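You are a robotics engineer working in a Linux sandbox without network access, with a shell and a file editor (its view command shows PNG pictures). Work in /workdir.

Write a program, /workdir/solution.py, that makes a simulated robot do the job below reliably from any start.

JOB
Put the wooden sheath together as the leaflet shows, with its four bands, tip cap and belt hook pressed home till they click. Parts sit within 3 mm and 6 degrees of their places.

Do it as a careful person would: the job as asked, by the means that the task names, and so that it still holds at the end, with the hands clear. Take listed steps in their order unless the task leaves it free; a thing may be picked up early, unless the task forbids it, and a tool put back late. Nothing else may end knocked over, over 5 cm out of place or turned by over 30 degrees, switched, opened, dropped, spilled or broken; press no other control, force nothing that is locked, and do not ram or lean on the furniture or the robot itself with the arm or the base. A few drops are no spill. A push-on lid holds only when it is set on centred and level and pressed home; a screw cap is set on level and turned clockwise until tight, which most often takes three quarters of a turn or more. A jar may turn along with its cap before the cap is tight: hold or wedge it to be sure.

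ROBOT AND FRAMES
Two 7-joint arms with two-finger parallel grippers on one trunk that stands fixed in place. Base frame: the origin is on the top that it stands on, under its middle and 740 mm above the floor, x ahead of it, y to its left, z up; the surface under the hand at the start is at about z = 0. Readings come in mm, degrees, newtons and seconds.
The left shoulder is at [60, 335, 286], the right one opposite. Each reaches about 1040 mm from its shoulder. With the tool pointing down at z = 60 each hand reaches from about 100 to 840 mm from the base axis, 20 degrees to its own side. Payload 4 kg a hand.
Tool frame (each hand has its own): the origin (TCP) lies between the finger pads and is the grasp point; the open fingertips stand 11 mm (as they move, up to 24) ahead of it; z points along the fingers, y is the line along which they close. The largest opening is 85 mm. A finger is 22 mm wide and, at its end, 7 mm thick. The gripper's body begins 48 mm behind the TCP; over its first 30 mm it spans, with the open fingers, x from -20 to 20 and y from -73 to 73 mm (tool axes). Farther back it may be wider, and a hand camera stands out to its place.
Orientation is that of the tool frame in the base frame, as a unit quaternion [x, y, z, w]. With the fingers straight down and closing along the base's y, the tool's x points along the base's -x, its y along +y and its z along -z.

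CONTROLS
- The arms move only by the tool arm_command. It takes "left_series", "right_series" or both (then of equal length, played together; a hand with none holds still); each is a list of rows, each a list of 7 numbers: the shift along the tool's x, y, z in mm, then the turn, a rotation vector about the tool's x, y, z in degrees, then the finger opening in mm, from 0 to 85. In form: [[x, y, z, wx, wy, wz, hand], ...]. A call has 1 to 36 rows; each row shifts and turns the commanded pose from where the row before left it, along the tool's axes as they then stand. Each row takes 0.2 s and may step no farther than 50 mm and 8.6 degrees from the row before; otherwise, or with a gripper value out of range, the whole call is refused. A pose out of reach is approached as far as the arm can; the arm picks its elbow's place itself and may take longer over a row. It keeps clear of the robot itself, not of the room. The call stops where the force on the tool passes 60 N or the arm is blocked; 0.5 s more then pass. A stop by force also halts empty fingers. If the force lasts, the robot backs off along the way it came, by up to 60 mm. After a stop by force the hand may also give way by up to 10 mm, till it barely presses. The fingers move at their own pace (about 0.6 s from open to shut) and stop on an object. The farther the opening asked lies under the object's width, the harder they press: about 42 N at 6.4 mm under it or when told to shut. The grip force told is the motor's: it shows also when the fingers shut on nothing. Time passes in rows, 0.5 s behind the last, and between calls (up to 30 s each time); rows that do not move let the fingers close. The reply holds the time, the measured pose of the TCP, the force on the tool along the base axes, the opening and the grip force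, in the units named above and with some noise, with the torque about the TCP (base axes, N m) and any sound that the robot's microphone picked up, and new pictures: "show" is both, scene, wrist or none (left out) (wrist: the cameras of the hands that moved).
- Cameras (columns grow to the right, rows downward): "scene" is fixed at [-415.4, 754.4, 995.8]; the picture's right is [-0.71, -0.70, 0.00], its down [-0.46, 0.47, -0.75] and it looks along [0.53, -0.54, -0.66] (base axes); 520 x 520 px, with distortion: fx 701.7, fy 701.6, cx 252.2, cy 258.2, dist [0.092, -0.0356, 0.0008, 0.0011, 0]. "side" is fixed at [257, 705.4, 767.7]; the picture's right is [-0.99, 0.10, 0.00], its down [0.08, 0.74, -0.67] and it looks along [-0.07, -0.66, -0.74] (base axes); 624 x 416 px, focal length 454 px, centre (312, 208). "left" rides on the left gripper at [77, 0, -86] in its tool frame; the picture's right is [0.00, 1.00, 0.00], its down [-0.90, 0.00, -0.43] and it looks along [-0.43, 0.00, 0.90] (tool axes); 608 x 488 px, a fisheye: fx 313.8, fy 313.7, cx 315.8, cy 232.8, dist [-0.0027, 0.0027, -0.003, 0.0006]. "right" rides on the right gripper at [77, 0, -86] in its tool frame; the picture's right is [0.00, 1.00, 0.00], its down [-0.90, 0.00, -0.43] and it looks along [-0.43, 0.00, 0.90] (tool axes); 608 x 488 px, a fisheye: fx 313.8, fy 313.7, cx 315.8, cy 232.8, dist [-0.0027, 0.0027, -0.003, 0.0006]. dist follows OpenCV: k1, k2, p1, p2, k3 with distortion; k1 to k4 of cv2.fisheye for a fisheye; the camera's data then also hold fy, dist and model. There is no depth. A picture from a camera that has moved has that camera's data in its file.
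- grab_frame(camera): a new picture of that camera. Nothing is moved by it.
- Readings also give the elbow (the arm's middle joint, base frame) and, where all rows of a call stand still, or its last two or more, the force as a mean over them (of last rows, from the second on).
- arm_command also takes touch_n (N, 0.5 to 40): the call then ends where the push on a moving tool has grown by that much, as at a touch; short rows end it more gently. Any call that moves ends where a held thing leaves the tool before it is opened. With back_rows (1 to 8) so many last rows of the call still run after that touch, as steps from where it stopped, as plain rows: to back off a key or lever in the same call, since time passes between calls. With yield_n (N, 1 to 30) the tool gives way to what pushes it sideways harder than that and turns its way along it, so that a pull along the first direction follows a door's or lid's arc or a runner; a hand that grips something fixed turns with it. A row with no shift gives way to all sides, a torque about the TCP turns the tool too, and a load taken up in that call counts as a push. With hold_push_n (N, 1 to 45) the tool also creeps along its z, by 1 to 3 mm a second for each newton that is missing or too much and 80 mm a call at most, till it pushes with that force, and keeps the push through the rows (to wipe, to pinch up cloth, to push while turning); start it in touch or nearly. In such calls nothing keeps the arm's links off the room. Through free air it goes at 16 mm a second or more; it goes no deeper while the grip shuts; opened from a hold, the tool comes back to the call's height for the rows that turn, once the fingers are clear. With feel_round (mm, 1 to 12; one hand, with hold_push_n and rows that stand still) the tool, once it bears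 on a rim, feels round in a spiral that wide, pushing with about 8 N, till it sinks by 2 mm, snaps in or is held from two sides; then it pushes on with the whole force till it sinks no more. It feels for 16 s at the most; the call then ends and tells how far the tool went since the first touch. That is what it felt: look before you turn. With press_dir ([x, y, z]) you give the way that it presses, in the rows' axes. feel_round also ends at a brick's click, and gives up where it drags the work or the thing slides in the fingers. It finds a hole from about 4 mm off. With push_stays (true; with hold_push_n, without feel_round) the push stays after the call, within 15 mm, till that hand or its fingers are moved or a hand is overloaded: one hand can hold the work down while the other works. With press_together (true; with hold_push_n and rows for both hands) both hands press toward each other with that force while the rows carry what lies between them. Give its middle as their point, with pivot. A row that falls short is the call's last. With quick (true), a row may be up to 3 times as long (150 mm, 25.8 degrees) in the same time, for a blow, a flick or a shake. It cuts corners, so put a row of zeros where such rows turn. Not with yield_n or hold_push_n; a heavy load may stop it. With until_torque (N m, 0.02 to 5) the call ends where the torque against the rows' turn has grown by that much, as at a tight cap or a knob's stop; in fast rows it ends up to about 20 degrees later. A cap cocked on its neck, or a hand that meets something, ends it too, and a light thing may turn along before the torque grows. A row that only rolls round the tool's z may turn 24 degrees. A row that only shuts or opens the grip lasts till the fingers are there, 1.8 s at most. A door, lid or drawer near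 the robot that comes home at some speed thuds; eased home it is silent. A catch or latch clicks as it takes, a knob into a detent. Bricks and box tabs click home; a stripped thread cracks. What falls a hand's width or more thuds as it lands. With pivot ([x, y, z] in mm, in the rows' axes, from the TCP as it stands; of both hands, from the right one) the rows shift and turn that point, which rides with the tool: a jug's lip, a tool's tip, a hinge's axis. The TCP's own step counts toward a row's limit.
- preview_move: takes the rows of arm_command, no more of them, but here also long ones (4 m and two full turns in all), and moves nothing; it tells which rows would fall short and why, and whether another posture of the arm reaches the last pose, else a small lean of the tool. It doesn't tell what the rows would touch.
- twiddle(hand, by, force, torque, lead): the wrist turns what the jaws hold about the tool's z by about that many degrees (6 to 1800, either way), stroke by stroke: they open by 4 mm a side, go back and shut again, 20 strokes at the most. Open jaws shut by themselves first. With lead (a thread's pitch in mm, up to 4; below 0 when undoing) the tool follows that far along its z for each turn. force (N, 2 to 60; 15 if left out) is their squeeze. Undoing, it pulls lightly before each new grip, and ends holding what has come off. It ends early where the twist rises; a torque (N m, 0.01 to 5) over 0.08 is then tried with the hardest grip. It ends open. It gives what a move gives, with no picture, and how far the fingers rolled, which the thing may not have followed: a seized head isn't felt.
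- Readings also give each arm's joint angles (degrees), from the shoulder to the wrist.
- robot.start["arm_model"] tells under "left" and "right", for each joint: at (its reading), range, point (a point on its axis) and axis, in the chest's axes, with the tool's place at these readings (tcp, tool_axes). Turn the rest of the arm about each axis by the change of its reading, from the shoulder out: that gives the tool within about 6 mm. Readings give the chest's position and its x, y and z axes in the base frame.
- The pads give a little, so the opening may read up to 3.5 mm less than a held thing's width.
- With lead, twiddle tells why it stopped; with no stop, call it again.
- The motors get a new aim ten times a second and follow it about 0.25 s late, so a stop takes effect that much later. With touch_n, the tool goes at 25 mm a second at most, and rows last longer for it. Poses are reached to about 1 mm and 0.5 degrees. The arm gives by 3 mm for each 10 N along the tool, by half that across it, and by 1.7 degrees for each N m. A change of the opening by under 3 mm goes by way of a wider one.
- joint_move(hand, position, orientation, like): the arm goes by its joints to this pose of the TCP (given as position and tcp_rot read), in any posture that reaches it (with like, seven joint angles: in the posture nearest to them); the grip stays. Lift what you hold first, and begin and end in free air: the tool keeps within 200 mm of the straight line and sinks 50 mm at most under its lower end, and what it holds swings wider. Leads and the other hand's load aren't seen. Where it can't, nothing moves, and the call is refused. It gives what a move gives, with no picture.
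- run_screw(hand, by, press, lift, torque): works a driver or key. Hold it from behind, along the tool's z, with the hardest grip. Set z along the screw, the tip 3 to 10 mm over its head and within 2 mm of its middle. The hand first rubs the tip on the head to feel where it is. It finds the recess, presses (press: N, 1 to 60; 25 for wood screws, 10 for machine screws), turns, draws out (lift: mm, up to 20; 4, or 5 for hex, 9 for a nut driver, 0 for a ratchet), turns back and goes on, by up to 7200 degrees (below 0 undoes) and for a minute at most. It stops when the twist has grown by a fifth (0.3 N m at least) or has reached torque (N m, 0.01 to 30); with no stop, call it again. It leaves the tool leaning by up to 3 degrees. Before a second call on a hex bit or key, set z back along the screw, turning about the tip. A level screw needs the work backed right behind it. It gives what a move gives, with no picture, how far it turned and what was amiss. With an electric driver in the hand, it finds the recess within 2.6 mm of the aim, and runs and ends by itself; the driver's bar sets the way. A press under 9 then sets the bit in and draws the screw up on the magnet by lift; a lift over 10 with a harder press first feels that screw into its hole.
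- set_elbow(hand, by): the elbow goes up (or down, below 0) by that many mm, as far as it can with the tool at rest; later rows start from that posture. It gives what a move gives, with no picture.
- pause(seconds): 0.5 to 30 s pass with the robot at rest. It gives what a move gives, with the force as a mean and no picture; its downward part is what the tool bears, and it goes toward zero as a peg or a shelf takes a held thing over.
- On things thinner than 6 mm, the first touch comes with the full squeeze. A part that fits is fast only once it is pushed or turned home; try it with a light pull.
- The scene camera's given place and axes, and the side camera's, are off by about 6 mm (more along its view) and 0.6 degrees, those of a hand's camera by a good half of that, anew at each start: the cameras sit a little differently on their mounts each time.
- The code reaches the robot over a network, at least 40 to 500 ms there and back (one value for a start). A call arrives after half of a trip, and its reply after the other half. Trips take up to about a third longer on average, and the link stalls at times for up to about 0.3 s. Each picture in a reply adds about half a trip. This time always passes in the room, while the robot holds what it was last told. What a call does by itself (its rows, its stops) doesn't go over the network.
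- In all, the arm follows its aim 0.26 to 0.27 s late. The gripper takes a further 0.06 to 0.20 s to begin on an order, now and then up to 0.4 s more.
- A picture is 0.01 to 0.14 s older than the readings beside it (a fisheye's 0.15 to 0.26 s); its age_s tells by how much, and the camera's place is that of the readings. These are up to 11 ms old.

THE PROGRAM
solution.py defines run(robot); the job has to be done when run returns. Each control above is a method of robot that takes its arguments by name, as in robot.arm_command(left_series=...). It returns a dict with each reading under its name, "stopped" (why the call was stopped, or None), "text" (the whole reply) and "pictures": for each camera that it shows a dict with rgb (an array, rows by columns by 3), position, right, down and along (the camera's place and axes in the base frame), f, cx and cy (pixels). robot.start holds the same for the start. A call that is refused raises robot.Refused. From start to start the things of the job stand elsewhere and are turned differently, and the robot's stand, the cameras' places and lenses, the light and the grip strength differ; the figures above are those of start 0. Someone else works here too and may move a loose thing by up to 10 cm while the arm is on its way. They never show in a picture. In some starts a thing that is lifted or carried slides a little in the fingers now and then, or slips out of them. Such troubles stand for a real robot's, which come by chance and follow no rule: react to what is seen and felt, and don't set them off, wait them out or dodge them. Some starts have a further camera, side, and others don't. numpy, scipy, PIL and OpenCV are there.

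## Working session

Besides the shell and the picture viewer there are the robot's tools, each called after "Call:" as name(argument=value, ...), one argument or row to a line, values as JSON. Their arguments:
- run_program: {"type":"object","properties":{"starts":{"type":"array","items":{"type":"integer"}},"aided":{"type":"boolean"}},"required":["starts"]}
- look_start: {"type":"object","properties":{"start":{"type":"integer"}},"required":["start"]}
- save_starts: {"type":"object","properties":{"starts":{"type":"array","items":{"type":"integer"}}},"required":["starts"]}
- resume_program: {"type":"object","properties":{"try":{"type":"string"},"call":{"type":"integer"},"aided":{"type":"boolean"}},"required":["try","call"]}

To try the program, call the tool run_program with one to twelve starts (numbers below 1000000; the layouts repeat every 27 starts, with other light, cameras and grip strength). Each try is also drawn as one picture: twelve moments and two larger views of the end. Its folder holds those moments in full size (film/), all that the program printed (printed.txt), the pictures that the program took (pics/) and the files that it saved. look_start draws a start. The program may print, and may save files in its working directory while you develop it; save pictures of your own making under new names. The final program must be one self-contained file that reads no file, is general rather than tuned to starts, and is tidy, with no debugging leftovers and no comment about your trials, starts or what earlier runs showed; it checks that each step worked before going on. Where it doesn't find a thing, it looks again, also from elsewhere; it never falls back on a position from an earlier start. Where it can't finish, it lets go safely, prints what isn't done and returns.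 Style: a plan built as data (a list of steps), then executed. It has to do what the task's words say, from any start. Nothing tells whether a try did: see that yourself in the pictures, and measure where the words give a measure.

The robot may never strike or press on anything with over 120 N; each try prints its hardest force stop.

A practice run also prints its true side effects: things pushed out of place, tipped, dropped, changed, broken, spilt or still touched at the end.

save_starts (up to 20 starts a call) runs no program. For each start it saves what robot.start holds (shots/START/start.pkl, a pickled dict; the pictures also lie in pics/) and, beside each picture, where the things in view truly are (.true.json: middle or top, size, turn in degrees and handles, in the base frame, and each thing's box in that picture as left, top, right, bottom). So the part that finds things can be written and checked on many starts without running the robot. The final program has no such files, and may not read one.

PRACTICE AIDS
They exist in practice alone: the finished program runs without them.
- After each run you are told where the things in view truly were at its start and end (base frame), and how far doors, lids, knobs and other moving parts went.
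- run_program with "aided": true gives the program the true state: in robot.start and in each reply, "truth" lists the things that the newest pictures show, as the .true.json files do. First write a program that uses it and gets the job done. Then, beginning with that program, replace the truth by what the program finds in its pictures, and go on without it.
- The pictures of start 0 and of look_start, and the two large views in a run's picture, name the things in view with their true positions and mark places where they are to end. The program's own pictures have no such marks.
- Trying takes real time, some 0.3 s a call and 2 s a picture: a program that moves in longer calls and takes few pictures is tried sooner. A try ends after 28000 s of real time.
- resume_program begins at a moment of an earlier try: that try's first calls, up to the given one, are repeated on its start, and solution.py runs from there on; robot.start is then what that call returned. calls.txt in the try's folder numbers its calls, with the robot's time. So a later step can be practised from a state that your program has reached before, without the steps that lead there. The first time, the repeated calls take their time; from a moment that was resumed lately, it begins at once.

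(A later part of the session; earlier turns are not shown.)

```bash
cd /workdir && cat src/60_bench.py src/65_survey.py
```

```text
# ---------------------------------------------------------------- the bench: what is where, and getting there

CAMERA_AT = np.array([77.0, 0.0, -86.0])                # in the tool's frame
GAZE = np.array([-np.sin(0.27), 0.0, np.cos(0.27)])     # the middle of what the fingers leave free
YAWS = np.arange(-180, 180, 15.0)
HOVER = 45.0                                            # how far over a grasp the hand waits and looks


class Bench:
    """The robot at its table, and what it knows of the things there."""

    def __init__(self, robot):
        self.rig = Rig(robot)
        self.hands = self.rig.hands
        self.active = self.hands[0]
        self.body, self.front, self.hook = Thing(BACK), Thing(FRONT), Thing(HOOK)
        self.pegs = [Thing(PEG) for _ in HOLES]
        self.brass = [Thing(shape) for shape in (*BANDS, CAP)]
        self.leaflet, self.plate = Thing(LEAFLET), Thing(PLATE)
        self.things = [self.body, self.front, self.hook, *self.pegs, *self.brass, self.plate]
        self.wall, self.parks, self.parked_arms = None, {}, {}
        self.setbacks = []          # hands and tool poses that led to trouble, each with what it costs to try again
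        self.blocked = None         # a thing that the fingers could not get at
        self.doubted = []           # things that are looked for anew, though they are likely to be where they were
        self.surveyed = self.stand_chosen = self.inspected = False

    def known(self, without=None):
        """The things whose place is known, less one thing or hand and all that moves with it."""
        gone = [without or self] + [thing for thing in self.things if thing.lost]
        return [thing for thing in self.things if not any(map(thing.moves_with, gone))]

    def room(self, without=None, graze=0.0):
        """What the hands have to keep clear of; the plate is fixed, so they may be let graze it by some mm."""
        solids = [solid - graze * UP * (thing is self.plate) for thing in self.known(without) for solid in thing.solids()]
        return Room(solids + [placed(self.leaflet.pose, solid) for solid in LEAFLET_SOLIDS], self.wall)

    def note_leaflet(self, pose):
        """The leaflet stands before the wall, which runs along the table; the hands wait clear of both."""
        self.leaflet.pose = pose
        normal = turn(z=90 * round(heading(pose) / 90))[:3, 1]
        self.wall = normal, max((placed(pose, LEAFLET_SOLIDS[0]) @ normal).max(), 410.0)
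        room = self.room()
        for hand in self.hands:
            wrists = [(490, 420, 0), (450, 540, 0), (470, 150, -60), (460, 110, -60), (440, 60, -60)]
            tools = np.array([shift(x, y * hand.side, 655) @ pointing(180, lean) @ shift(z=WRIST_TO_TCP) for x, y, lean in wrists])
            free = room.in_reach(hand.side, tools) & (room.hand_gaps(tools, WIDE_OPEN, WIDE_OPEN)[2] > 0)
            self.parks[hand] = tools[free.argmax()]
            self.parked_arms[hand] = Arm(hand.side, self.parks[hand], WIDE_OPEN)

    def free_spot(self, hand):
        """A spot of the table that is in a hand's easy reach and far from the wall."""
        normal = self.wall[0]
        return np.array([330.0, -30 * hand.side, 0]) if abs(normal[0]) > 0.5 else np.array([420.0, -100 * normal[1], 0])

    def travel(self, hand, goal):
        """Bring a hand to a tool pose through free air; tells whether there was a way."""
        room, opening = self.room(hand), hand.width if hand.load else max(hand.width, hand.opening)
        load = [placed(inverse(hand.tool) @ thing.pose, thing.shape.skin) for thing in self.known() if thing.moves_with(hand)]
        ways = free_ways(room, hand.other.as_obstacle(), hand.side, hand.tool, goal, opening, np.vstack(load) if load else None)
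        for way in itertools.islice(ways, 0, 18, 3):
            if hand.can_follow(way):
                return hand.follow(way, room)
        return False

    def park(self, hand):
        if norm(hand.tool[:3, 3] - self.parks[hand][:3, 3]) < 20 or self.travel(hand, self.parks[hand]):
            return
        if not (self.travel(hand.other, self.parks[hand.other]) and self.travel(hand, self.parks[hand])):
            raise Trouble(f"the {hand.name} hand found no way to its waiting place")

    def go(self, hand, goal):
        """Travel with the other hand out of the way, unless it is at work too."""
        if not hand.other.load:
            self.park(hand.other)
        self.active = hand
        return self.travel(hand, goal)

    def hover(self, hand, tool):
        """Bring a hand over a tool pose; where there is no way, that pose is avoided from then on."""
        if not self.go(hand, shift(z=HOVER) @ tool):
            self.setbacks.append((hand, tool, 30))
            raise NoWay(f"the {hand.name} hand found no free way")

    def unwind(self):
        """Bring an arm that is wound up back to its usual posture, high over a free spot."""
        for hand in [hand for hand in self.hands if self.wall and hand.is_wound()]:
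            tools = [shift(*self.free_spot(hand)[:2], 220) @ pointing(yaw, 0) for yaw in YAWS[::4]]
            tools.sort(key=lambda tool: abs(posture(hand.side, tool)[2]))
            if not any(self.go(hand, tool) for tool in tools[:5]):
                hand.rise(max(220 - hand.tool[2, 3], 0))
            hand.swing_to(tools[0])

    def other_arm(self, hand):
        return hand.other.as_obstacle() if hand.other.load else self.parked_arms[hand.other]

    def look(self, target, distance, lean=-15.0, yaw=None, hands=None, headroom=40.0):
        """Take a picture of a point from about this distance, lean and yaw; None if no hand gets there."""
        room, options = self.room(), []
        stances = np.array(list(itertools.product(YAWS, (-45, -30, -15, 0, 15, 30))), float)
        tools = np.array([shift(*target) @ pointing(*stance) for stance in stances]) @ shift(*-(CAMERA_AT + distance * GAZE))
        sight = link_line(placed(tools, CAMERA_AT[None])[:, 0], target + (0, 0, 45), 20)
        for hand in hands or [hand for hand in self.hands if not hand.load]:
            cost = np.abs(stances[:, 1] - lean) / 15 + strain(hand.side, tools) + 1.2 * (hand is not self.active)
            if yaw is None:
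                cost += np.abs(wrap(stances[:, 0] - to_stance(hand.tool)[3])) / 150
            else:
                cost += np.abs(wrap(2 * (stances[:, 0] - yaw[0])) / 2 if yaw[1] else wrap(stances[:, 0] - yaw[0])) / 20
            good = np.flatnonzero(room.in_reach(hand.side, tools) & (room.gap(sight) > 0))
            options += [(cost[i], hand.side, i) for i in good]
        failures = 0
        for _, side, i in sorted(options):
            hand = self.hands[side < 0]
            _, fingers, body = room.hand_gaps(tools[i], WIDE_OPEN, WIDE_OPEN)
            if min(fingers, body) < 20 or tools[i, 2, 3] < headroom + 20 or self.other_arm(hand).gap(side, tools[i], WIDE_OPEN) < 35:
                continue
            hand.opening = WIDE_OPEN
            if self.go(hand, tools[i]):
                return hand.picture()
            failures += 1
            if failures > 4:
                break
        return None
# ---------------------------------------------------------------- looking the table over

SURE = 0.53         # the least score at which a thing counts as recognised


def find_room(bench):
    """Find the leaflet, and with it the wall, before any wide move; if need be the hands rise and look round."""
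    hands = {hand.name: hand for hand in bench.hands}
    views = [View(picture, hands.get(name)) for name, picture in bench.rig.robot.start["pictures"].items()]
    rolls = {hand: min(-50, 50, key=lambda roll: abs(posture(hand.side, hand.tool @ turn(z=roll))[2])) for hand in bench.hands}
    for _ in range(5):
        pose = find_leaflet(views)
        if pose is not None:
            return bench.note_leaflet(pose)
        for hand in bench.hands:
            hand.rise(max(330 - hand.tool[2, 3], 0))
            hand.move(hand.tool @ turn(z=rolls[hand]), still=1)
            views.append(hand.picture())
    raise Trouble("the leaflet is not in sight")


def sweep(bench, spots, distance=380.0, lean=-15.0):
    views = [bench.look(np.array([x, y, 0.0]), distance, lean) for x, y in spots]
    return [view for view in views if view]


def table_spots(bench):
    """Points to look at so that the whole table is seen, in a zigzag along the wall."""
    normal = bench.wall[0]
    if abs(normal[0]) > 0.5:
        return np.array([(x, y) for k, y in enumerate((400, 130, -130, -400)) for x in (380, 130)[::(-1) ** k]])
    return np.array([(x, normal[1] * y) for k, x in enumerate((130, 380, 630, 880)) for y in (60, -190)[::(-1) ** k]])


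def calibrate_camera(bench, hand):
    middle = bench.free_spot(hand)
    for spot in (middle, middle + (-70, 120 * hand.side, 0)):
        toward = np.degrees(np.arctan2(*(shoulder_of(hand.side) - spot)[1::-1]))
        stances = [(-110, -15, 230, (0, 70)), (-60, 15, 190, (-60, 0)), (0, -15, 190, (0, -90)),
                   (0, -15, 190, (0, 90)), (60, 15, 230, (60, 0)), (110, -15, 190, (0, -70))]
        views = [bench.look(spot + placed(turn(z=toward), (*aside, 0)), distance, lean, (toward + yaw, False), [hand])
                 for yaw, lean, distance, aside in stances]
        if calibrate(hand, [view for view in views if view], spot) >= 35:
            return


def missing(things):
    return [thing for thing in things if thing.lost]


def find_halves(bench, views):
    halves, wrong = [thing for thing in (bench.body, bench.front) if thing in bench.things], []
    for _ in range(3):
        guess = find_half(views, [bench.leaflet, *bench.known(), *wrong], 13 if bench.body.shape is BACK else 22) if missing(halves) else None
        view = guess is not None and bench.look(placed(guess, BACK.middle), 240, yaw=(heading(guess) + 90, True))
        if not view:
            return
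        rated = []
        for half in halves:
            riders = [Thing(thing.shape, guess @ thing.seat) for thing in bench.things if thing.carrier is half]
            pose, support = fit(half.shape, shift(z=rest_height(bench, half)) @ guess, [view], reaches=(12, 8, 5, 3, 2), others=riders)
            rated.append((support + 0.3 * pits_seen(view, half.shape, pose), support, half, pose))
        _, support, half, pose = max(rated, key=lambda entry: entry[0])
        if support > 0.6:
            half.pose = pose
        else:
            wrong.append(Thing(BACK, guess))


def rest_height(bench, thing):
    """How far the bands on a thing keep it off the table."""
    return 1.8 * any(band.carrier is thing for band in bench.brass)


def study(bench, views, spot, shapes, floor):
    """Each shape's score and pose from a close look at a spot, and from a slanting one where that leaves doubt."""
    view = bench.look(spot, 175) or bench.look(spot, 260)
    if not view:
        return None
    results = [recognise([view, *views], shape, spot, floor, bench.known()) for shape in shapes]
    (score, pose), shape = max(zip(results, shapes), key=lambda entry: entry[0][0])
    middle = placed(pose, shape.middle)
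    if not has_footing(bench, middle[None], floor)[0]:
        return None
    plain = shape is PEG or (shape is not HOOK and score > SURE + 0.05 and abs(pose[2, 2]) > 0.95)
    if not plain and score > SURE - 0.2 and (side := bench.look(middle, 175, 30, (heading(pose) + 90, True))):
        results = [recognise([side, view], shape, middle, floor, bench.known()) for shape in shapes]
    return results


def visit(bench, views, spots, shapes, floor, count):
    """Study spots till so many showed one of the shapes; for each of those, every shape's score and pose."""
    found, seen, spots = [], [], [spot for spot in spots if bench.wall[1] - spot @ bench.wall[0] > 20][:count + 6]
    while spots and len(found) < count:
        spot = spots.pop(np.argmin([norm(spot - bench.active.tool[:3, 3]) for spot in spots[:count - len(found)]]))
        if any(norm(placed(thing.pose, thing.shape.skin) - spot).min() < 12 - 7 * (thing.shape is PEG) for thing in seen):
            continue
        if results := study(bench, views, spot, shapes, floor):
            (score, pose), shape = max(zip(results, shapes), key=lambda entry: entry[0][0])
            thing = Thing(shape, pose)
            if score > SURE + 0.08 * bool(floor) and all(norm(thing.middle - other.middle) > 5 for other in seen):
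                found.append(results)
                seen.append(thing)
    return found


def has_footing(bench, points, floor):
    """Whether small things at these points would lie on something so high; on the back, clear of its holes."""
    if floor != BACK_HEIGHT:
        feet = points[:, None] * (1, 1, 0) + np.c_[circle(1.5, 4), np.full(4, floor)]
        return np.abs(bench.room().gap(feet, wide=False)) < 5
    x, y, _ = placed(inverse(bench.body.pose), points).T
    on_back = (x > -10) & (x < 338) & (y > -half_width(x) - 3) & (y < np.maximum(half_width(x), 42 - 0.5 * x) + 3)
    return on_back & (norm(np.c_[x, y][:, None] - HOLES).min(1) > 4.5)


def way_round(bench, thing, pose):
    """Of the poses that look the same, the one most like the thing's last; at first, the parts point the way the halves do."""
    models = [thing] if thing.seat is not None else [other for other in (bench.leaflet, bench.body, bench.front) if not other.lost]
    return max((pose @ look for look in thing.shape.looks), key=lambda trial: sum((trial * model.pose)[:3, :3].sum() for model in models))


def find_kind(bench, views, things, z, radius, floor=0.0):
    """Find those of some like-coloured things that are missing."""
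    things = missing(things)
    if not things:
        return
    shapes, colour = list(dict.fromkeys(thing.shape for thing in things)), things[0].shape.colour
    masks = [thing for thing in bench.known() if thing.shape.colour == colour or (shapes == [PEG] and not (floor and thing is bench.body))]
    masks += [Thing(PEG, bench.body.pose @ shift(*hole, 4)) for hole in HOLES if floor == BACK_HEIGHT]
    spots = find_spots(views, colour, floor + z, radius, [bench.leaflet, *masks])
    if floor and spots:
        spots = list(np.array(spots)[has_footing(bench, np.array(spots), floor)])
    found = visit(bench, views, spots, shapes, floor, len(things))
    if not found:
        return
    results = [[result[shapes.index(thing.shape)] for result in found] for thing in things]
    scores = [[score + 0.3 * (thing.seat is not None and norm(thing.middle - placed(pose, thing.shape.middle)) < 5) for score, pose in row]
              for thing, row in zip(things, results)]
    for i, j in zip(*linear_sum_assignment(scores, maximize=True)):
        if results[i][j][0] > SURE - 0.08:
            things[i].pose = way_round(bench, things[i], results[i][j][1])


def take_stock(bench, views, floors=(0.0,)):
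    """Find whichever of the missing things these views show; the brass parts and the hook may lie at any of some heights."""
    find_halves(bench, views)
    if bench.plate.lost and (pose := find_plate(views, [bench.leaflet, *bench.known()])) is not None:
        bench.plate.pose = pose
    for floor in floors:
        find_kind(bench, views, bench.brass, 14, 15, floor)
        find_kind(bench, views, [bench.hook], 15, 10, floor)
    pegs = [peg for peg in bench.pegs if peg in bench.things]
    if bench.body.shape is BACK and not bench.body.lost:
        find_kind(bench, views, pegs, 8, 3.5, BACK_HEIGHT)
    find_kind(bench, views, pegs, 7, 3.5)


def survey(bench):
    """Look at everything; a thing that is not made out this time is taken to be where it was, if nothing else is there."""
    views = sweep(bench, table_spots(bench))
    for hand in sorted(bench.hands, key=lambda hand: hand is not bench.active):
        calibrate_camera(bench, hand)
    pose, support = fit(LEAFLET, bench.leaflet.pose, views, reaches=(8, 5, 3))
    if support > 0.3:
        bench.note_leaflet(pose)
    take_stock(bench, views)
    for thing in missing(bench.doubted):
        thing.lost = any(norm(other.middle - thing.middle) < 12 for other in bench.known())
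    bench.surveyed = True


def locate(bench, *things):
    """Make sure of knowing where things are: look where a missing one last was, then all over, at last slantwise and on top of things."""
    for thing in things:
        if thing.lost and thing.seat is not None:
            take_stock(bench, sweep(bench, thing.middle[:2] + [(45, 45), (-45, -45)], 330, 0))
        if thing.lost:
            take_stock(bench, sweep(bench, table_spots(bench)))
        if thing.lost:
            take_stock(bench, sweep(bench, table_spots(bench) + (70, -90), lean=15), (0.0, 16.0, 29.0))
        if thing.lost:
            raise Trouble(f"the {thing.shape.name} is nowhere to be seen")


def look_at_body(bench, lean=-15.0):
    """A picture of the whole back or sheath from its side."""
    body = bench.body
    locate(bench, body)
    view = bench.look(body.middle, 220, lean, (heading(body.pose) + 90, True))
    if not view:
        raise Trouble(f"no hand got a view of the {body.shape.name}")
    confirm(bench, body, view)
    return view


def confirm(bench, thing, view, lengthwise=True):
    """Refine where a thing lies from a close view, which has to be the clearer the more it differs; else the thing counts as lost."""
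    others = [other for other in bench.known() if other is not thing]
    freedom = FLAT if lengthwise else (0.03, *FLAT[1:])
    pose, support = fit(thing.shape, thing.pose, [view], freedom, others=others, axes=turn(z=heading(thing.pose)))
    moved = norm(placed(pose, thing.shape.middle) - thing.middle)
    if support < np.interp(moved, (2, 7), (0.35, 0.6)):
        thing.lose()
        raise Trouble(f"the {thing.shape.name} is not where it was")
    thing.pose = pose
```

```bash
cd /workdir && cat src/70_handling.py src/75_joining.py
```

```text
# ---------------------------------------------------------------- taking things up and putting them down

@dataclass(eq=False)
class Grasp:
    """A hand with one of a thing's holds, where the thing has a certain pose."""
    hand: Hand
    hold: Hold
    pose: np.ndarray
    opening: float = WIDE_OPEN
    cost: float = 0.0

    @property
    def tool(self):
        return self.pose @ self.hold.pose


def grasp_costs(bench, room, hand, tools, width):
    """What it costs to have a hand at each tool pose, round something so wide, and how far to open it there."""
    costs, openings = np.full(len(tools), np.inf), np.full(len(tools), width + 16)
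    able = np.flatnonzero((tools[:, 2, 2] < -0.48) & (np.abs(tools[:, 2, 1]) < 0.6))
    able = able[room.in_reach(hand.side, tools[able]) & room.in_reach(hand.side, shift(z=HOVER) @ tools[able])]
    effort = strain(hand.side, tools[able]) + 0.3 * (hand is not bench.active)
    marks = circle(60, 3) @ np.eye(2, 3)
    for other, tool, price in bench.setbacks:
        effort += price * (other is hand) * (norm(placed(tools[able], marks) - placed(tool, marks)).max(-1) < 25)
    for slack, price, if_close in ((16, 0.0, 3.0), (8, 1.0, 1.5)) if len(able) else ():
        narrow, wide, body = room.hand_gaps(tools[able], width + slack, width)
        cost = np.where((narrow > 0.2) & (body > 2), effort + price + if_close * (wide < 0) + ramp(body, 20, 0), np.inf)
        better = cost < costs[able]
        costs[able[better]], openings[able[better]] = cost[better], width + slack
    return costs, openings


def grasp_table(bench, room, shape, poses, pairs=None):
    """The easiest grasp for each hand and hold (the rows) at each of some poses (the columns), with the other arm parked."""
    turned, table = np.array(poses)[:, None] @ np.array(shape.twins), []
    for hand, hold in pairs or itertools.product(bench.hands, HOLDS[shape]):
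        tools = (turned @ hold.pose).reshape(-1, 4, 4)
        costs, openings = grasp_costs(bench, room, hand, tools, hold.width)
        across = np.isfinite(costs) & (hand.side * wrist_of(tools)[:, 1] < 0)
        if across.any():
            gaps = bench.parked_arms[hand.other].gap(hand.side, shift(z=HOVER) @ tools[across], hold.width + 16)
            costs[across] += np.where(gaps > 10, 2 * ramp(gaps, 50, 10), np.inf)
        costs, openings = costs.reshape(turned.shape[:2]), openings.reshape(turned.shape[:2])
        table.append([Grasp(hand, hold, turned[i, j], openings[i, j], costs[i, j] + hold.cost / 2) for i, j in enumerate(costs.argmin(1))])
    return table


def costs_of(grasps):
    return np.vectorize(lambda grasp: grasp.cost, otypes=[float])(grasps)


def ends_at(bench, thing, goals):
    """For each hand and hold, the easiest grasp with which a thing can be left at one of some poses."""
    ends = [min(row, key=lambda grasp: grasp.cost) for row in grasp_table(bench, bench.room(thing), thing.shape, goals)]
    return [replace(end, cost=np.inf) if end.hold.rough else end for end in ends]


def stations(room, shape, count=5):
    """Poses on clear parts of the table's middle at which a thing may be put down for a while."""
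    grid = table_grid((420, 0), 240, 30).reshape(-1, 3)
    clear = cv2.distanceTransform((room.heights[0] == 0).astype(np.uint8), cv2.DIST_L2, 3)[tuple((grid[:, :2] - room.CORNER).astype(int).T)]
    worth = np.minimum(clear, 70) - 0.08 * norm(grid - (380, 0, 0)) - 1000 * (room.wall_gap(grid) < 150)
    rests, poses = [], []
    for rest in (rest @ shift(*shape.middle) @ look @ shift(*-shape.middle) for rest in shape.rests[:3] for look in shape.looks):
        if not any(np.allclose((rest @ twin)[2], other[2]) for twin in shape.twins for other in rests):
            rests.append(rest)
    for _ in range(count):
        spot = grid[worth.argmax()]
        worth -= 500 * (norm(grid - spot) < 110)
        poses += [shift(*spot) @ turn(z=yaw) @ rest for rest in rests for yaw in YAWS[::2]]
    poses = np.array(poses)
    return poses[room.gap(placed(poses, shape.skin)) > -0.5]


def plan_move(bench, thing, ends):
    """The grasp to take a thing with and the one to leave it with: one of its ends, or a station on the way there. None if there is no way."""
    room = bench.room(thing)
    for graze in (0, 2, 4):
        takes = [row[0] for row in grasp_table(bench, bench.room(thing, graze), thing.shape, [thing.pose])]
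        if np.isfinite(costs_of(takes).min()):
            break
    else:
        return None
    puts, values = list(ends), costs_of(ends)
    if (costs_of(takes) + values).min() > 7 and len(poses := stations(room, thing.shape)):
        table = grasp_table(bench, room, thing.shape, poses)
        costs = costs_of(table)
        for _ in range(4):
            by_way_of = costs + (costs + values[:, None]).min(0) + 3
            for row in np.flatnonzero(by_way_of.min(1) < values):
                values[row], puts[row] = by_way_of[row].min(), table[row][by_way_of[row].argmin()]
    totals = costs_of(takes) + values
    return None if np.isinf(totals.min()) else (takes[totals.argmin()], puts[totals.argmin()])


def close_on(bench, hand, thing, hold):
    """Come down on a thing from over it and grip it."""
    tool = thing.pose @ hold.pose
    if hand.move(shift(z=16) @ tool, 10, touch_n=5) or hand.settle(shift(z=15) @ tool, 1.0) or hand.move(shift(z=1.5) @ tool, 5, touch_n=5):
        bench.setbacks.append((hand, tool, 5))
        raise Trouble(f"the fingers met something on their way to the {thing.shape.name}")
    hand.settle(tool, 0.7)
    hand.grip(0.0)
    if abs(hand.width - hold.width + 0.5) > 2.5:
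        if not mix_up(bench, thing, hand.width - hold.width) and not thing.carrier:
            thing.lose()
        raise Trouble(f"the fingers hold {hand.width:.0f} mm of the {thing.shape.name}, not {hold.width:.0f}")


def mix_up(bench, thing, excess):
    """A band that is a size or two off in the fingers is another of the bands; tells whether the two were swapped."""
    size = BANDS.index(thing.shape) - round(excess / 5) if thing.shape in BANDS else -1
    if not 0 <= size < len(BANDS) or thing.carrier or (other := bench.brass[size]).carrier or other is thing:
        return False
    thing.seat, thing.lost, other.seat, other.lost = other.seat, other.lost, thing.seat, thing.lost
    return True


def take(bench, thing, grasp):
    """Look at a thing from close over it and grip it; the fingers centre it."""
    hand, thing.pose = grasp.hand, grasp.pose
    hand.opening = grasp.opening
    bench.hover(hand, grasp.tool)
    thing.misses += 1
    confirm(bench, thing, hand.picture(), lengthwise=thing.shape is not SHEATH)
    moved = norm(thing.middle - placed(grasp.pose, thing.shape.middle))
    if moved > 10:
        raise Trouble(f"the {thing.shape.name} has shifted")
    if moved > 2:
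        hand.move(shift(z=HOVER) @ thing.pose @ grasp.hold.pose)
    close_on(bench, hand, thing, grasp.hold)
    thing.ride(hand)
    thing.seat = from_six(to_six(thing.seat @ grasp.hold.pose) * (1, 0, 1, 0, 1, 0)) @ inverse(grasp.hold.pose)
    hand.load, hand.gripped, hand.grasp, thing.misses = thing, hand.width, grasp, 0


def lift(hand, by):
    if hand.rise(min(by, 6.0), 3) or hand.rise(by - 6, 12, still=1) or not hand.has_load():
        raise Trouble(f"the {hand.load.shape.name} did not come up")


def look_in_hand(bench, hand, views):
    """Find how a thing sits in the fingers, in which it may have slid or tipped."""
    thing = hand.load
    others = [other for other in bench.known() if other.carrier and other is not thing]
    pose, support = fit(thing.shape, thing.pose, views, (0.5, 0.03, 0.1, 0.03, 1.0, 0.1), others=others, axes=hand.tool)
    if not hand.has_load() or (support < 0.25 and thing.shape is not PEG):
        raise Trouble(f"the {thing.shape.name} does not sit in the fingers as it should")
    if support > 0.3:
        thing.pose = pose


def let_go(hand, opening, carrier=None):
    """Open the fingers by degrees, so that the thing gets no jolt."""
    steps = hand.width + np.array([-3.1, 0, 3.1])
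    hand.grip(*steps[steps > 3.1], max(opening, hand.width + 6.2))
    thing, hand.load = hand.load, None
    thing.ride(carrier)


def put_down(bench, grasp):
    hand, thing, pose = grasp.hand, grasp.hand.load, grasp.pose.copy()
    if thing is bench.body:
        pose[2, 3] = rest_height(bench, thing)
    tool = pose @ inverse(thing.seat)
    bench.hover(hand, tool)
    if not hand.move(shift(z=4) @ tool, 10, touch_n=4):
        hand.settle(shift(z=3.5) @ tool, 1.0)
        hand.move(shift(z=-1 if thing is bench.body else -0.3) @ tool, 0.7, touch_n=6 if thing.shape.colour == "wood" else 2)
    if not hand.has_load() or hand.tool[2, 3] > tool[2, 3] + 8:
        raise Trouble(f"the {thing.shape.name} did not get down to the table")
    let_go(hand, grasp.opening)
    thing.pose = pose
    hand.rise(HOVER, 12)


def fetch(bench, thing, ends):
    """Get a thing into a hand, held as one of its ends needs, which is given; on the way it may be put down and taken anew."""
    for _ in range(12):
        if (thing.misses > 2 and thing is not bench.body) or not (move := plan_move(bench, thing, ends)):
            break
        first, last = move
        try:
            take(bench, thing, first)
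        except NoWay:
            continue
        lift(first.hand, HOVER)
        if last in ends:
            return last
        put_down(bench, last)
    bench.blocked = thing
    raise Trouble(f"no way was found to move the {thing.shape.name}")


def carry(bench, thing, goals):
    put_down(bench, fetch(bench, thing, ends_at(bench, thing, goals)))


def stow(bench, hand):
    """Put the held thing down on a clear part of the table."""
    room, shape = bench.room(hand.load), hand.load.shape
    grasps = grasp_table(bench, room, shape, stations(room, shape), [(hand, hand.grasp.hold)])[0]
    put_down(bench, min(grasps, key=lambda grasp: grasp.cost))


def places_apart(bench, thing, other, distance):
    """The nearest free poses for a thing that are at least this far from another thing."""
    room, steps, skin = bench.room(thing), table_grid((0, 0), 180, 15).reshape(-1, 3), thinned(thing.shape.skin, 8)
    poses = np.array([shift(*step + thing.middle) @ turn(z=yaw) @ shift(*-thing.middle) @ thing.pose for step in steps for yaw in (0, -20, 20)])
    skins = placed(poses, skin)
    free = (room.gap(skins) > -0.5) & (room.wall_gap(skins).min(1) > 100) & (norm(skins - other.middle).min(1) > distance)
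    effort = norm(skins - placed(thing.pose, skin)).max(1) + 0.6 * norm(skins.mean(1) - (400, 0, 0))
    return poses[free][np.argsort(effort[free])[:12]]


def nudge(bench, thing):
    """Push a thing a little way toward free room with the shut fingers, so that it comes to lie anew."""
    points, options = placed(thing.pose, thing.shape.skin), []
    rooms, low, high = [bench.room()] + [bench.room(thing)] * 3, points[:, 2].min(), points[:, 2].max()
    pushers = np.array([centred(0, max(0.6 * high + 0.4 * low - 2, 1.5), yaw, lean, 0) for yaw in YAWS[::2] for lean in (0, -30, 30, -55)])
    for way, hand in itertools.product(circle(1) @ np.eye(2, 3), bench.hands):
        if rooms[1].gap(points + 35 * way, wide=False) > -1:
            starts = shift(*thing.middle * (1, 1, 0) - (((thing.middle - points) @ way).max() + 20) * way) @ pushers
            costs = np.max([grasp_costs(bench, room, hand, shift(*15 * k * way) @ starts, 0)[0] for k, room in enumerate(rooms)], 0)
            costs += 2 * (1 + starts[:, 2, 2]) + norm(thing.middle + 35 * way - (400, 0, 0)) / 20 + (rooms[1].gap(points + 50 * way) < -1)
            options.append((costs.min(), hand, starts[costs.argmin()], way))
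    cost, hand, start, way = min(options, key=lambda option: option[0], default=(np.inf,) * 4)
    thing.misses = 0
    if np.isfinite(cost):
        hand.opening = 0.0
        bench.hover(hand, start)
        if not hand.move(start, 8, touch_n=4):
            hand.move(shift(*45 * way) @ start, 5, touch_n=8)
        hand.rise(HOVER, 12)
        thing.lose()


def make_room(bench):
    """Help the fingers get at a thing: move the nearest thing that can be moved away from it, or else nudge it."""
    blocked = bench.blocked
    gaps = {thing: norm(placed(thing.pose, thing.shape.skin) - blocked.middle).min()
            for thing in bench.known(blocked) if not thing.carrier and thing is not bench.plate and blocked.misses <= 2}
    for thing in sorted(gaps, key=gaps.get):
        if gaps[thing] < 70 and len(goals := places_apart(bench, thing, blocked, max(gaps[thing] + 25, 50))):
            if plan_move(bench, thing, ends_at(bench, thing, goals)):
                return carry(bench, thing, goals)
    if blocked is not bench.body:
        nudge(bench, blocked)
# ---------------------------------------------------------------- pegs, front and hook: what goes in from above

PEG_SEATS = [shift(x, y, 12) for x, y in HOLES]
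FRONT_SEAT = shift(z=BACK_HEIGHT)
HOOK_SEAT = shift(SLOT_X, 0, BACK_HEIGHT + SLOT_Z)


def sink(bench, hand, seat, depth, force):
    """Lower the held part into its seat on the body; where it lands on a rim, try a little aside, and at last feel round."""
    tool = bench.body.pose @ seat @ inverse(hand.load.seat)

    def is_in():
        if not hand.has_load():
            raise Trouble(f"the {hand.load.shape.name} slipped out of the fingers")
        return hand.tool[2, 3] - tool[2, 3] < 2.5

    if hand.move(shift(z=depth + 4) @ tool, 8, touch_n=4):
        raise Trouble(f"the {hand.load.shape.name} met something over its place")
    for aside in [(0, 0), *circle(1.0, 5)[[0, 2, 4, 1, 3]], (0, 0)]:
        hand.rise(max(tool[2, 3] + depth + 2 - hand.tool[2, 3], 0), 2)
        hand.settle(shift(*aside, depth + 2) @ tool, 0.35)
        hand.rise(-depth - 3, 1.5, touch_n=force / 2)
        if is_in():
            return
    down = [float(value) for value in -hand.tool[2, :3]]
    bench.rig.play({hand: hand.tool[None]}, still=2, hold_push_n=force, feel_round=4, press_dir=down)
    if not is_in():
        hand.rise(depth + 6, 5)
        raise Trouble(f"the {hand.load.shape.name} did not go in")


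def bring_over(bench, thing, seats, aside=0.0):
    """Fetch a part, bring it over the easiest of some seats and look at it and the body from there; gives grasp and seat."""
    locate(bench, bench.body, thing)
    end = fetch(bench, thing, ends_at(bench, thing, [bench.body.pose @ seat for seat in seats]))
    on_body = inverse(bench.body.pose) @ end.pose
    tools = [bench.body.pose @ shift(y=side * aside) @ on_body @ inverse(thing.seat) for side in (1, -1)]
    if not aside or not bench.go(end.hand, shift(z=HOVER) @ tools[1]):
        bench.hover(end.hand, tools[0])
    view = end.hand.picture()
    look_in_hand(bench, end.hand, [view])
    confirm(bench, bench.body, view)
    return end, on_body


def free_holes(bench):
    taken = [peg.seat[:3, 3] for peg in bench.pegs if peg.carrier is bench.body]
    return [seat for seat in PEG_SEATS if all(norm(seat[:3, 3] - place) > 5 for place in taken)]


def count_pegs(bench):
    """Look slantwise at the back, so that a peg's dark top shows beside its hole, and note which holes have one."""
    view, body = look_at_body(bench, 30), bench.body
    tops = placed(body.pose @ np.array(PEG_SEATS), prism(circle(1.2, 6), 6.5, 6.5))
    for seat, top, dark in zip(PEG_SEATS, tops, view.sample(view.share("dark"), tops).mean(1)):
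        there = [peg for peg in bench.pegs if not peg.lost and norm(peg.middle - top.mean(0)) < 10]
        if there and dark < 0.25 and view.shows(top).all():
            there[0].lose()
        elif not there and dark > 0.7 and (lost := missing(bench.pegs)):
            lost[0].carrier, lost[0].seat, lost[0].lost = body, seat, False


def set_peg(bench):
    """Put one more peg in: first those that stand about on the back, last those that lie or have to be looked for."""
    peg = min((peg for peg in bench.pegs if peg.carrier is not bench.body), key=lambda peg: (peg.lost, peg.lost or -peg.middle[2]))
    if peg.lost:
        count_pegs(bench)
    if peg.carrier is bench.body:
        return
    end, seat = bring_over(bench, peg, free_holes(bench))
    sink(bench, end.hand, seat, 7, 8)
    let_go(end.hand, end.opening, bench.body)
    peg.seat = seat
    end.hand.rise(HOVER, 12)


def set_front(bench):
    count_pegs(bench)
    if free_holes(bench):
        raise Trouble("a peg does not stand in its hole")
    end, seat = bring_over(bench, bench.front, [FRONT_SEAT], aside=65)
    end.hand.move(shift(z=HOVER) @ bench.body.pose @ seat @ inverse(bench.front.seat), 15)
    sink(bench, end.hand, seat, 9, 8)
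    let_go(end.hand, end.opening, bench.body)
    end.hand.rise(HOVER, 12)
    bench.body.shape = SHEATH
    bench.things = [thing for thing in bench.things if thing.carrier is not bench.body]
    confirm(bench, bench.body, end.hand.picture())


def press_down(hand, force):
    """Press down gently with up to this force and ease off again."""
    hand.rise(-12, 0.7, touch_n=force)
    hand.rise(max(hand.reading("force")[2], 0) / 3, 0.7)


def set_hook(bench):
    end, seat = bring_over(bench, bench.hook, [HOOK_SEAT])
    hand, hook, clicks = end.hand, bench.hook, bench.rig.clicks
    sink(bench, hand, seat, 9, 8)
    if bench.rig.clicks == clicks:
        press_down(hand, 10)
    let_go(hand, end.opening, bench.body)
    hook.seat = seat
    hook.clicked = hook.home = bench.rig.clicks > clicks
    hand.rise(HOVER, 12)


def press_hook(bench):
    """Press on the hook's back with the shut fingers."""
    look_over(bench)
    hook, room = bench.hook, bench.room()
    if hook.carrier is not bench.body:
        return
    tools = np.array([grip_pose(placed(hook.pose, (0, 0, 19)), yaw, lean, 0) for yaw in YAWS for lean in (0, -15, 15)])
    costs = np.array([grasp_costs(bench, room, hand, tools, 0)[0] + 3 * (1 + tools[:, 2, 2]) for hand in bench.hands])
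    side, i = np.unravel_index(costs.argmin(), costs.shape)
    hand = bench.hands[side]
    hand.opening = 0.0
    bench.hover(hand, tools[i])
    confirm(bench, bench.body, hand.picture())
    hand.settle(shift(z=2) @ tools[i], 0.7, 10)
    clicks = bench.rig.clicks
    press_down(hand, 12 if hook.clicked else 20)
    hand.rise(HOVER, 12)
    hook.clicked = hook.home = hook.clicked or bench.rig.clicks > clicks
    if not hook.home:
        hook.ride(None)
        raise Trouble("the belt hook did not click home")
```

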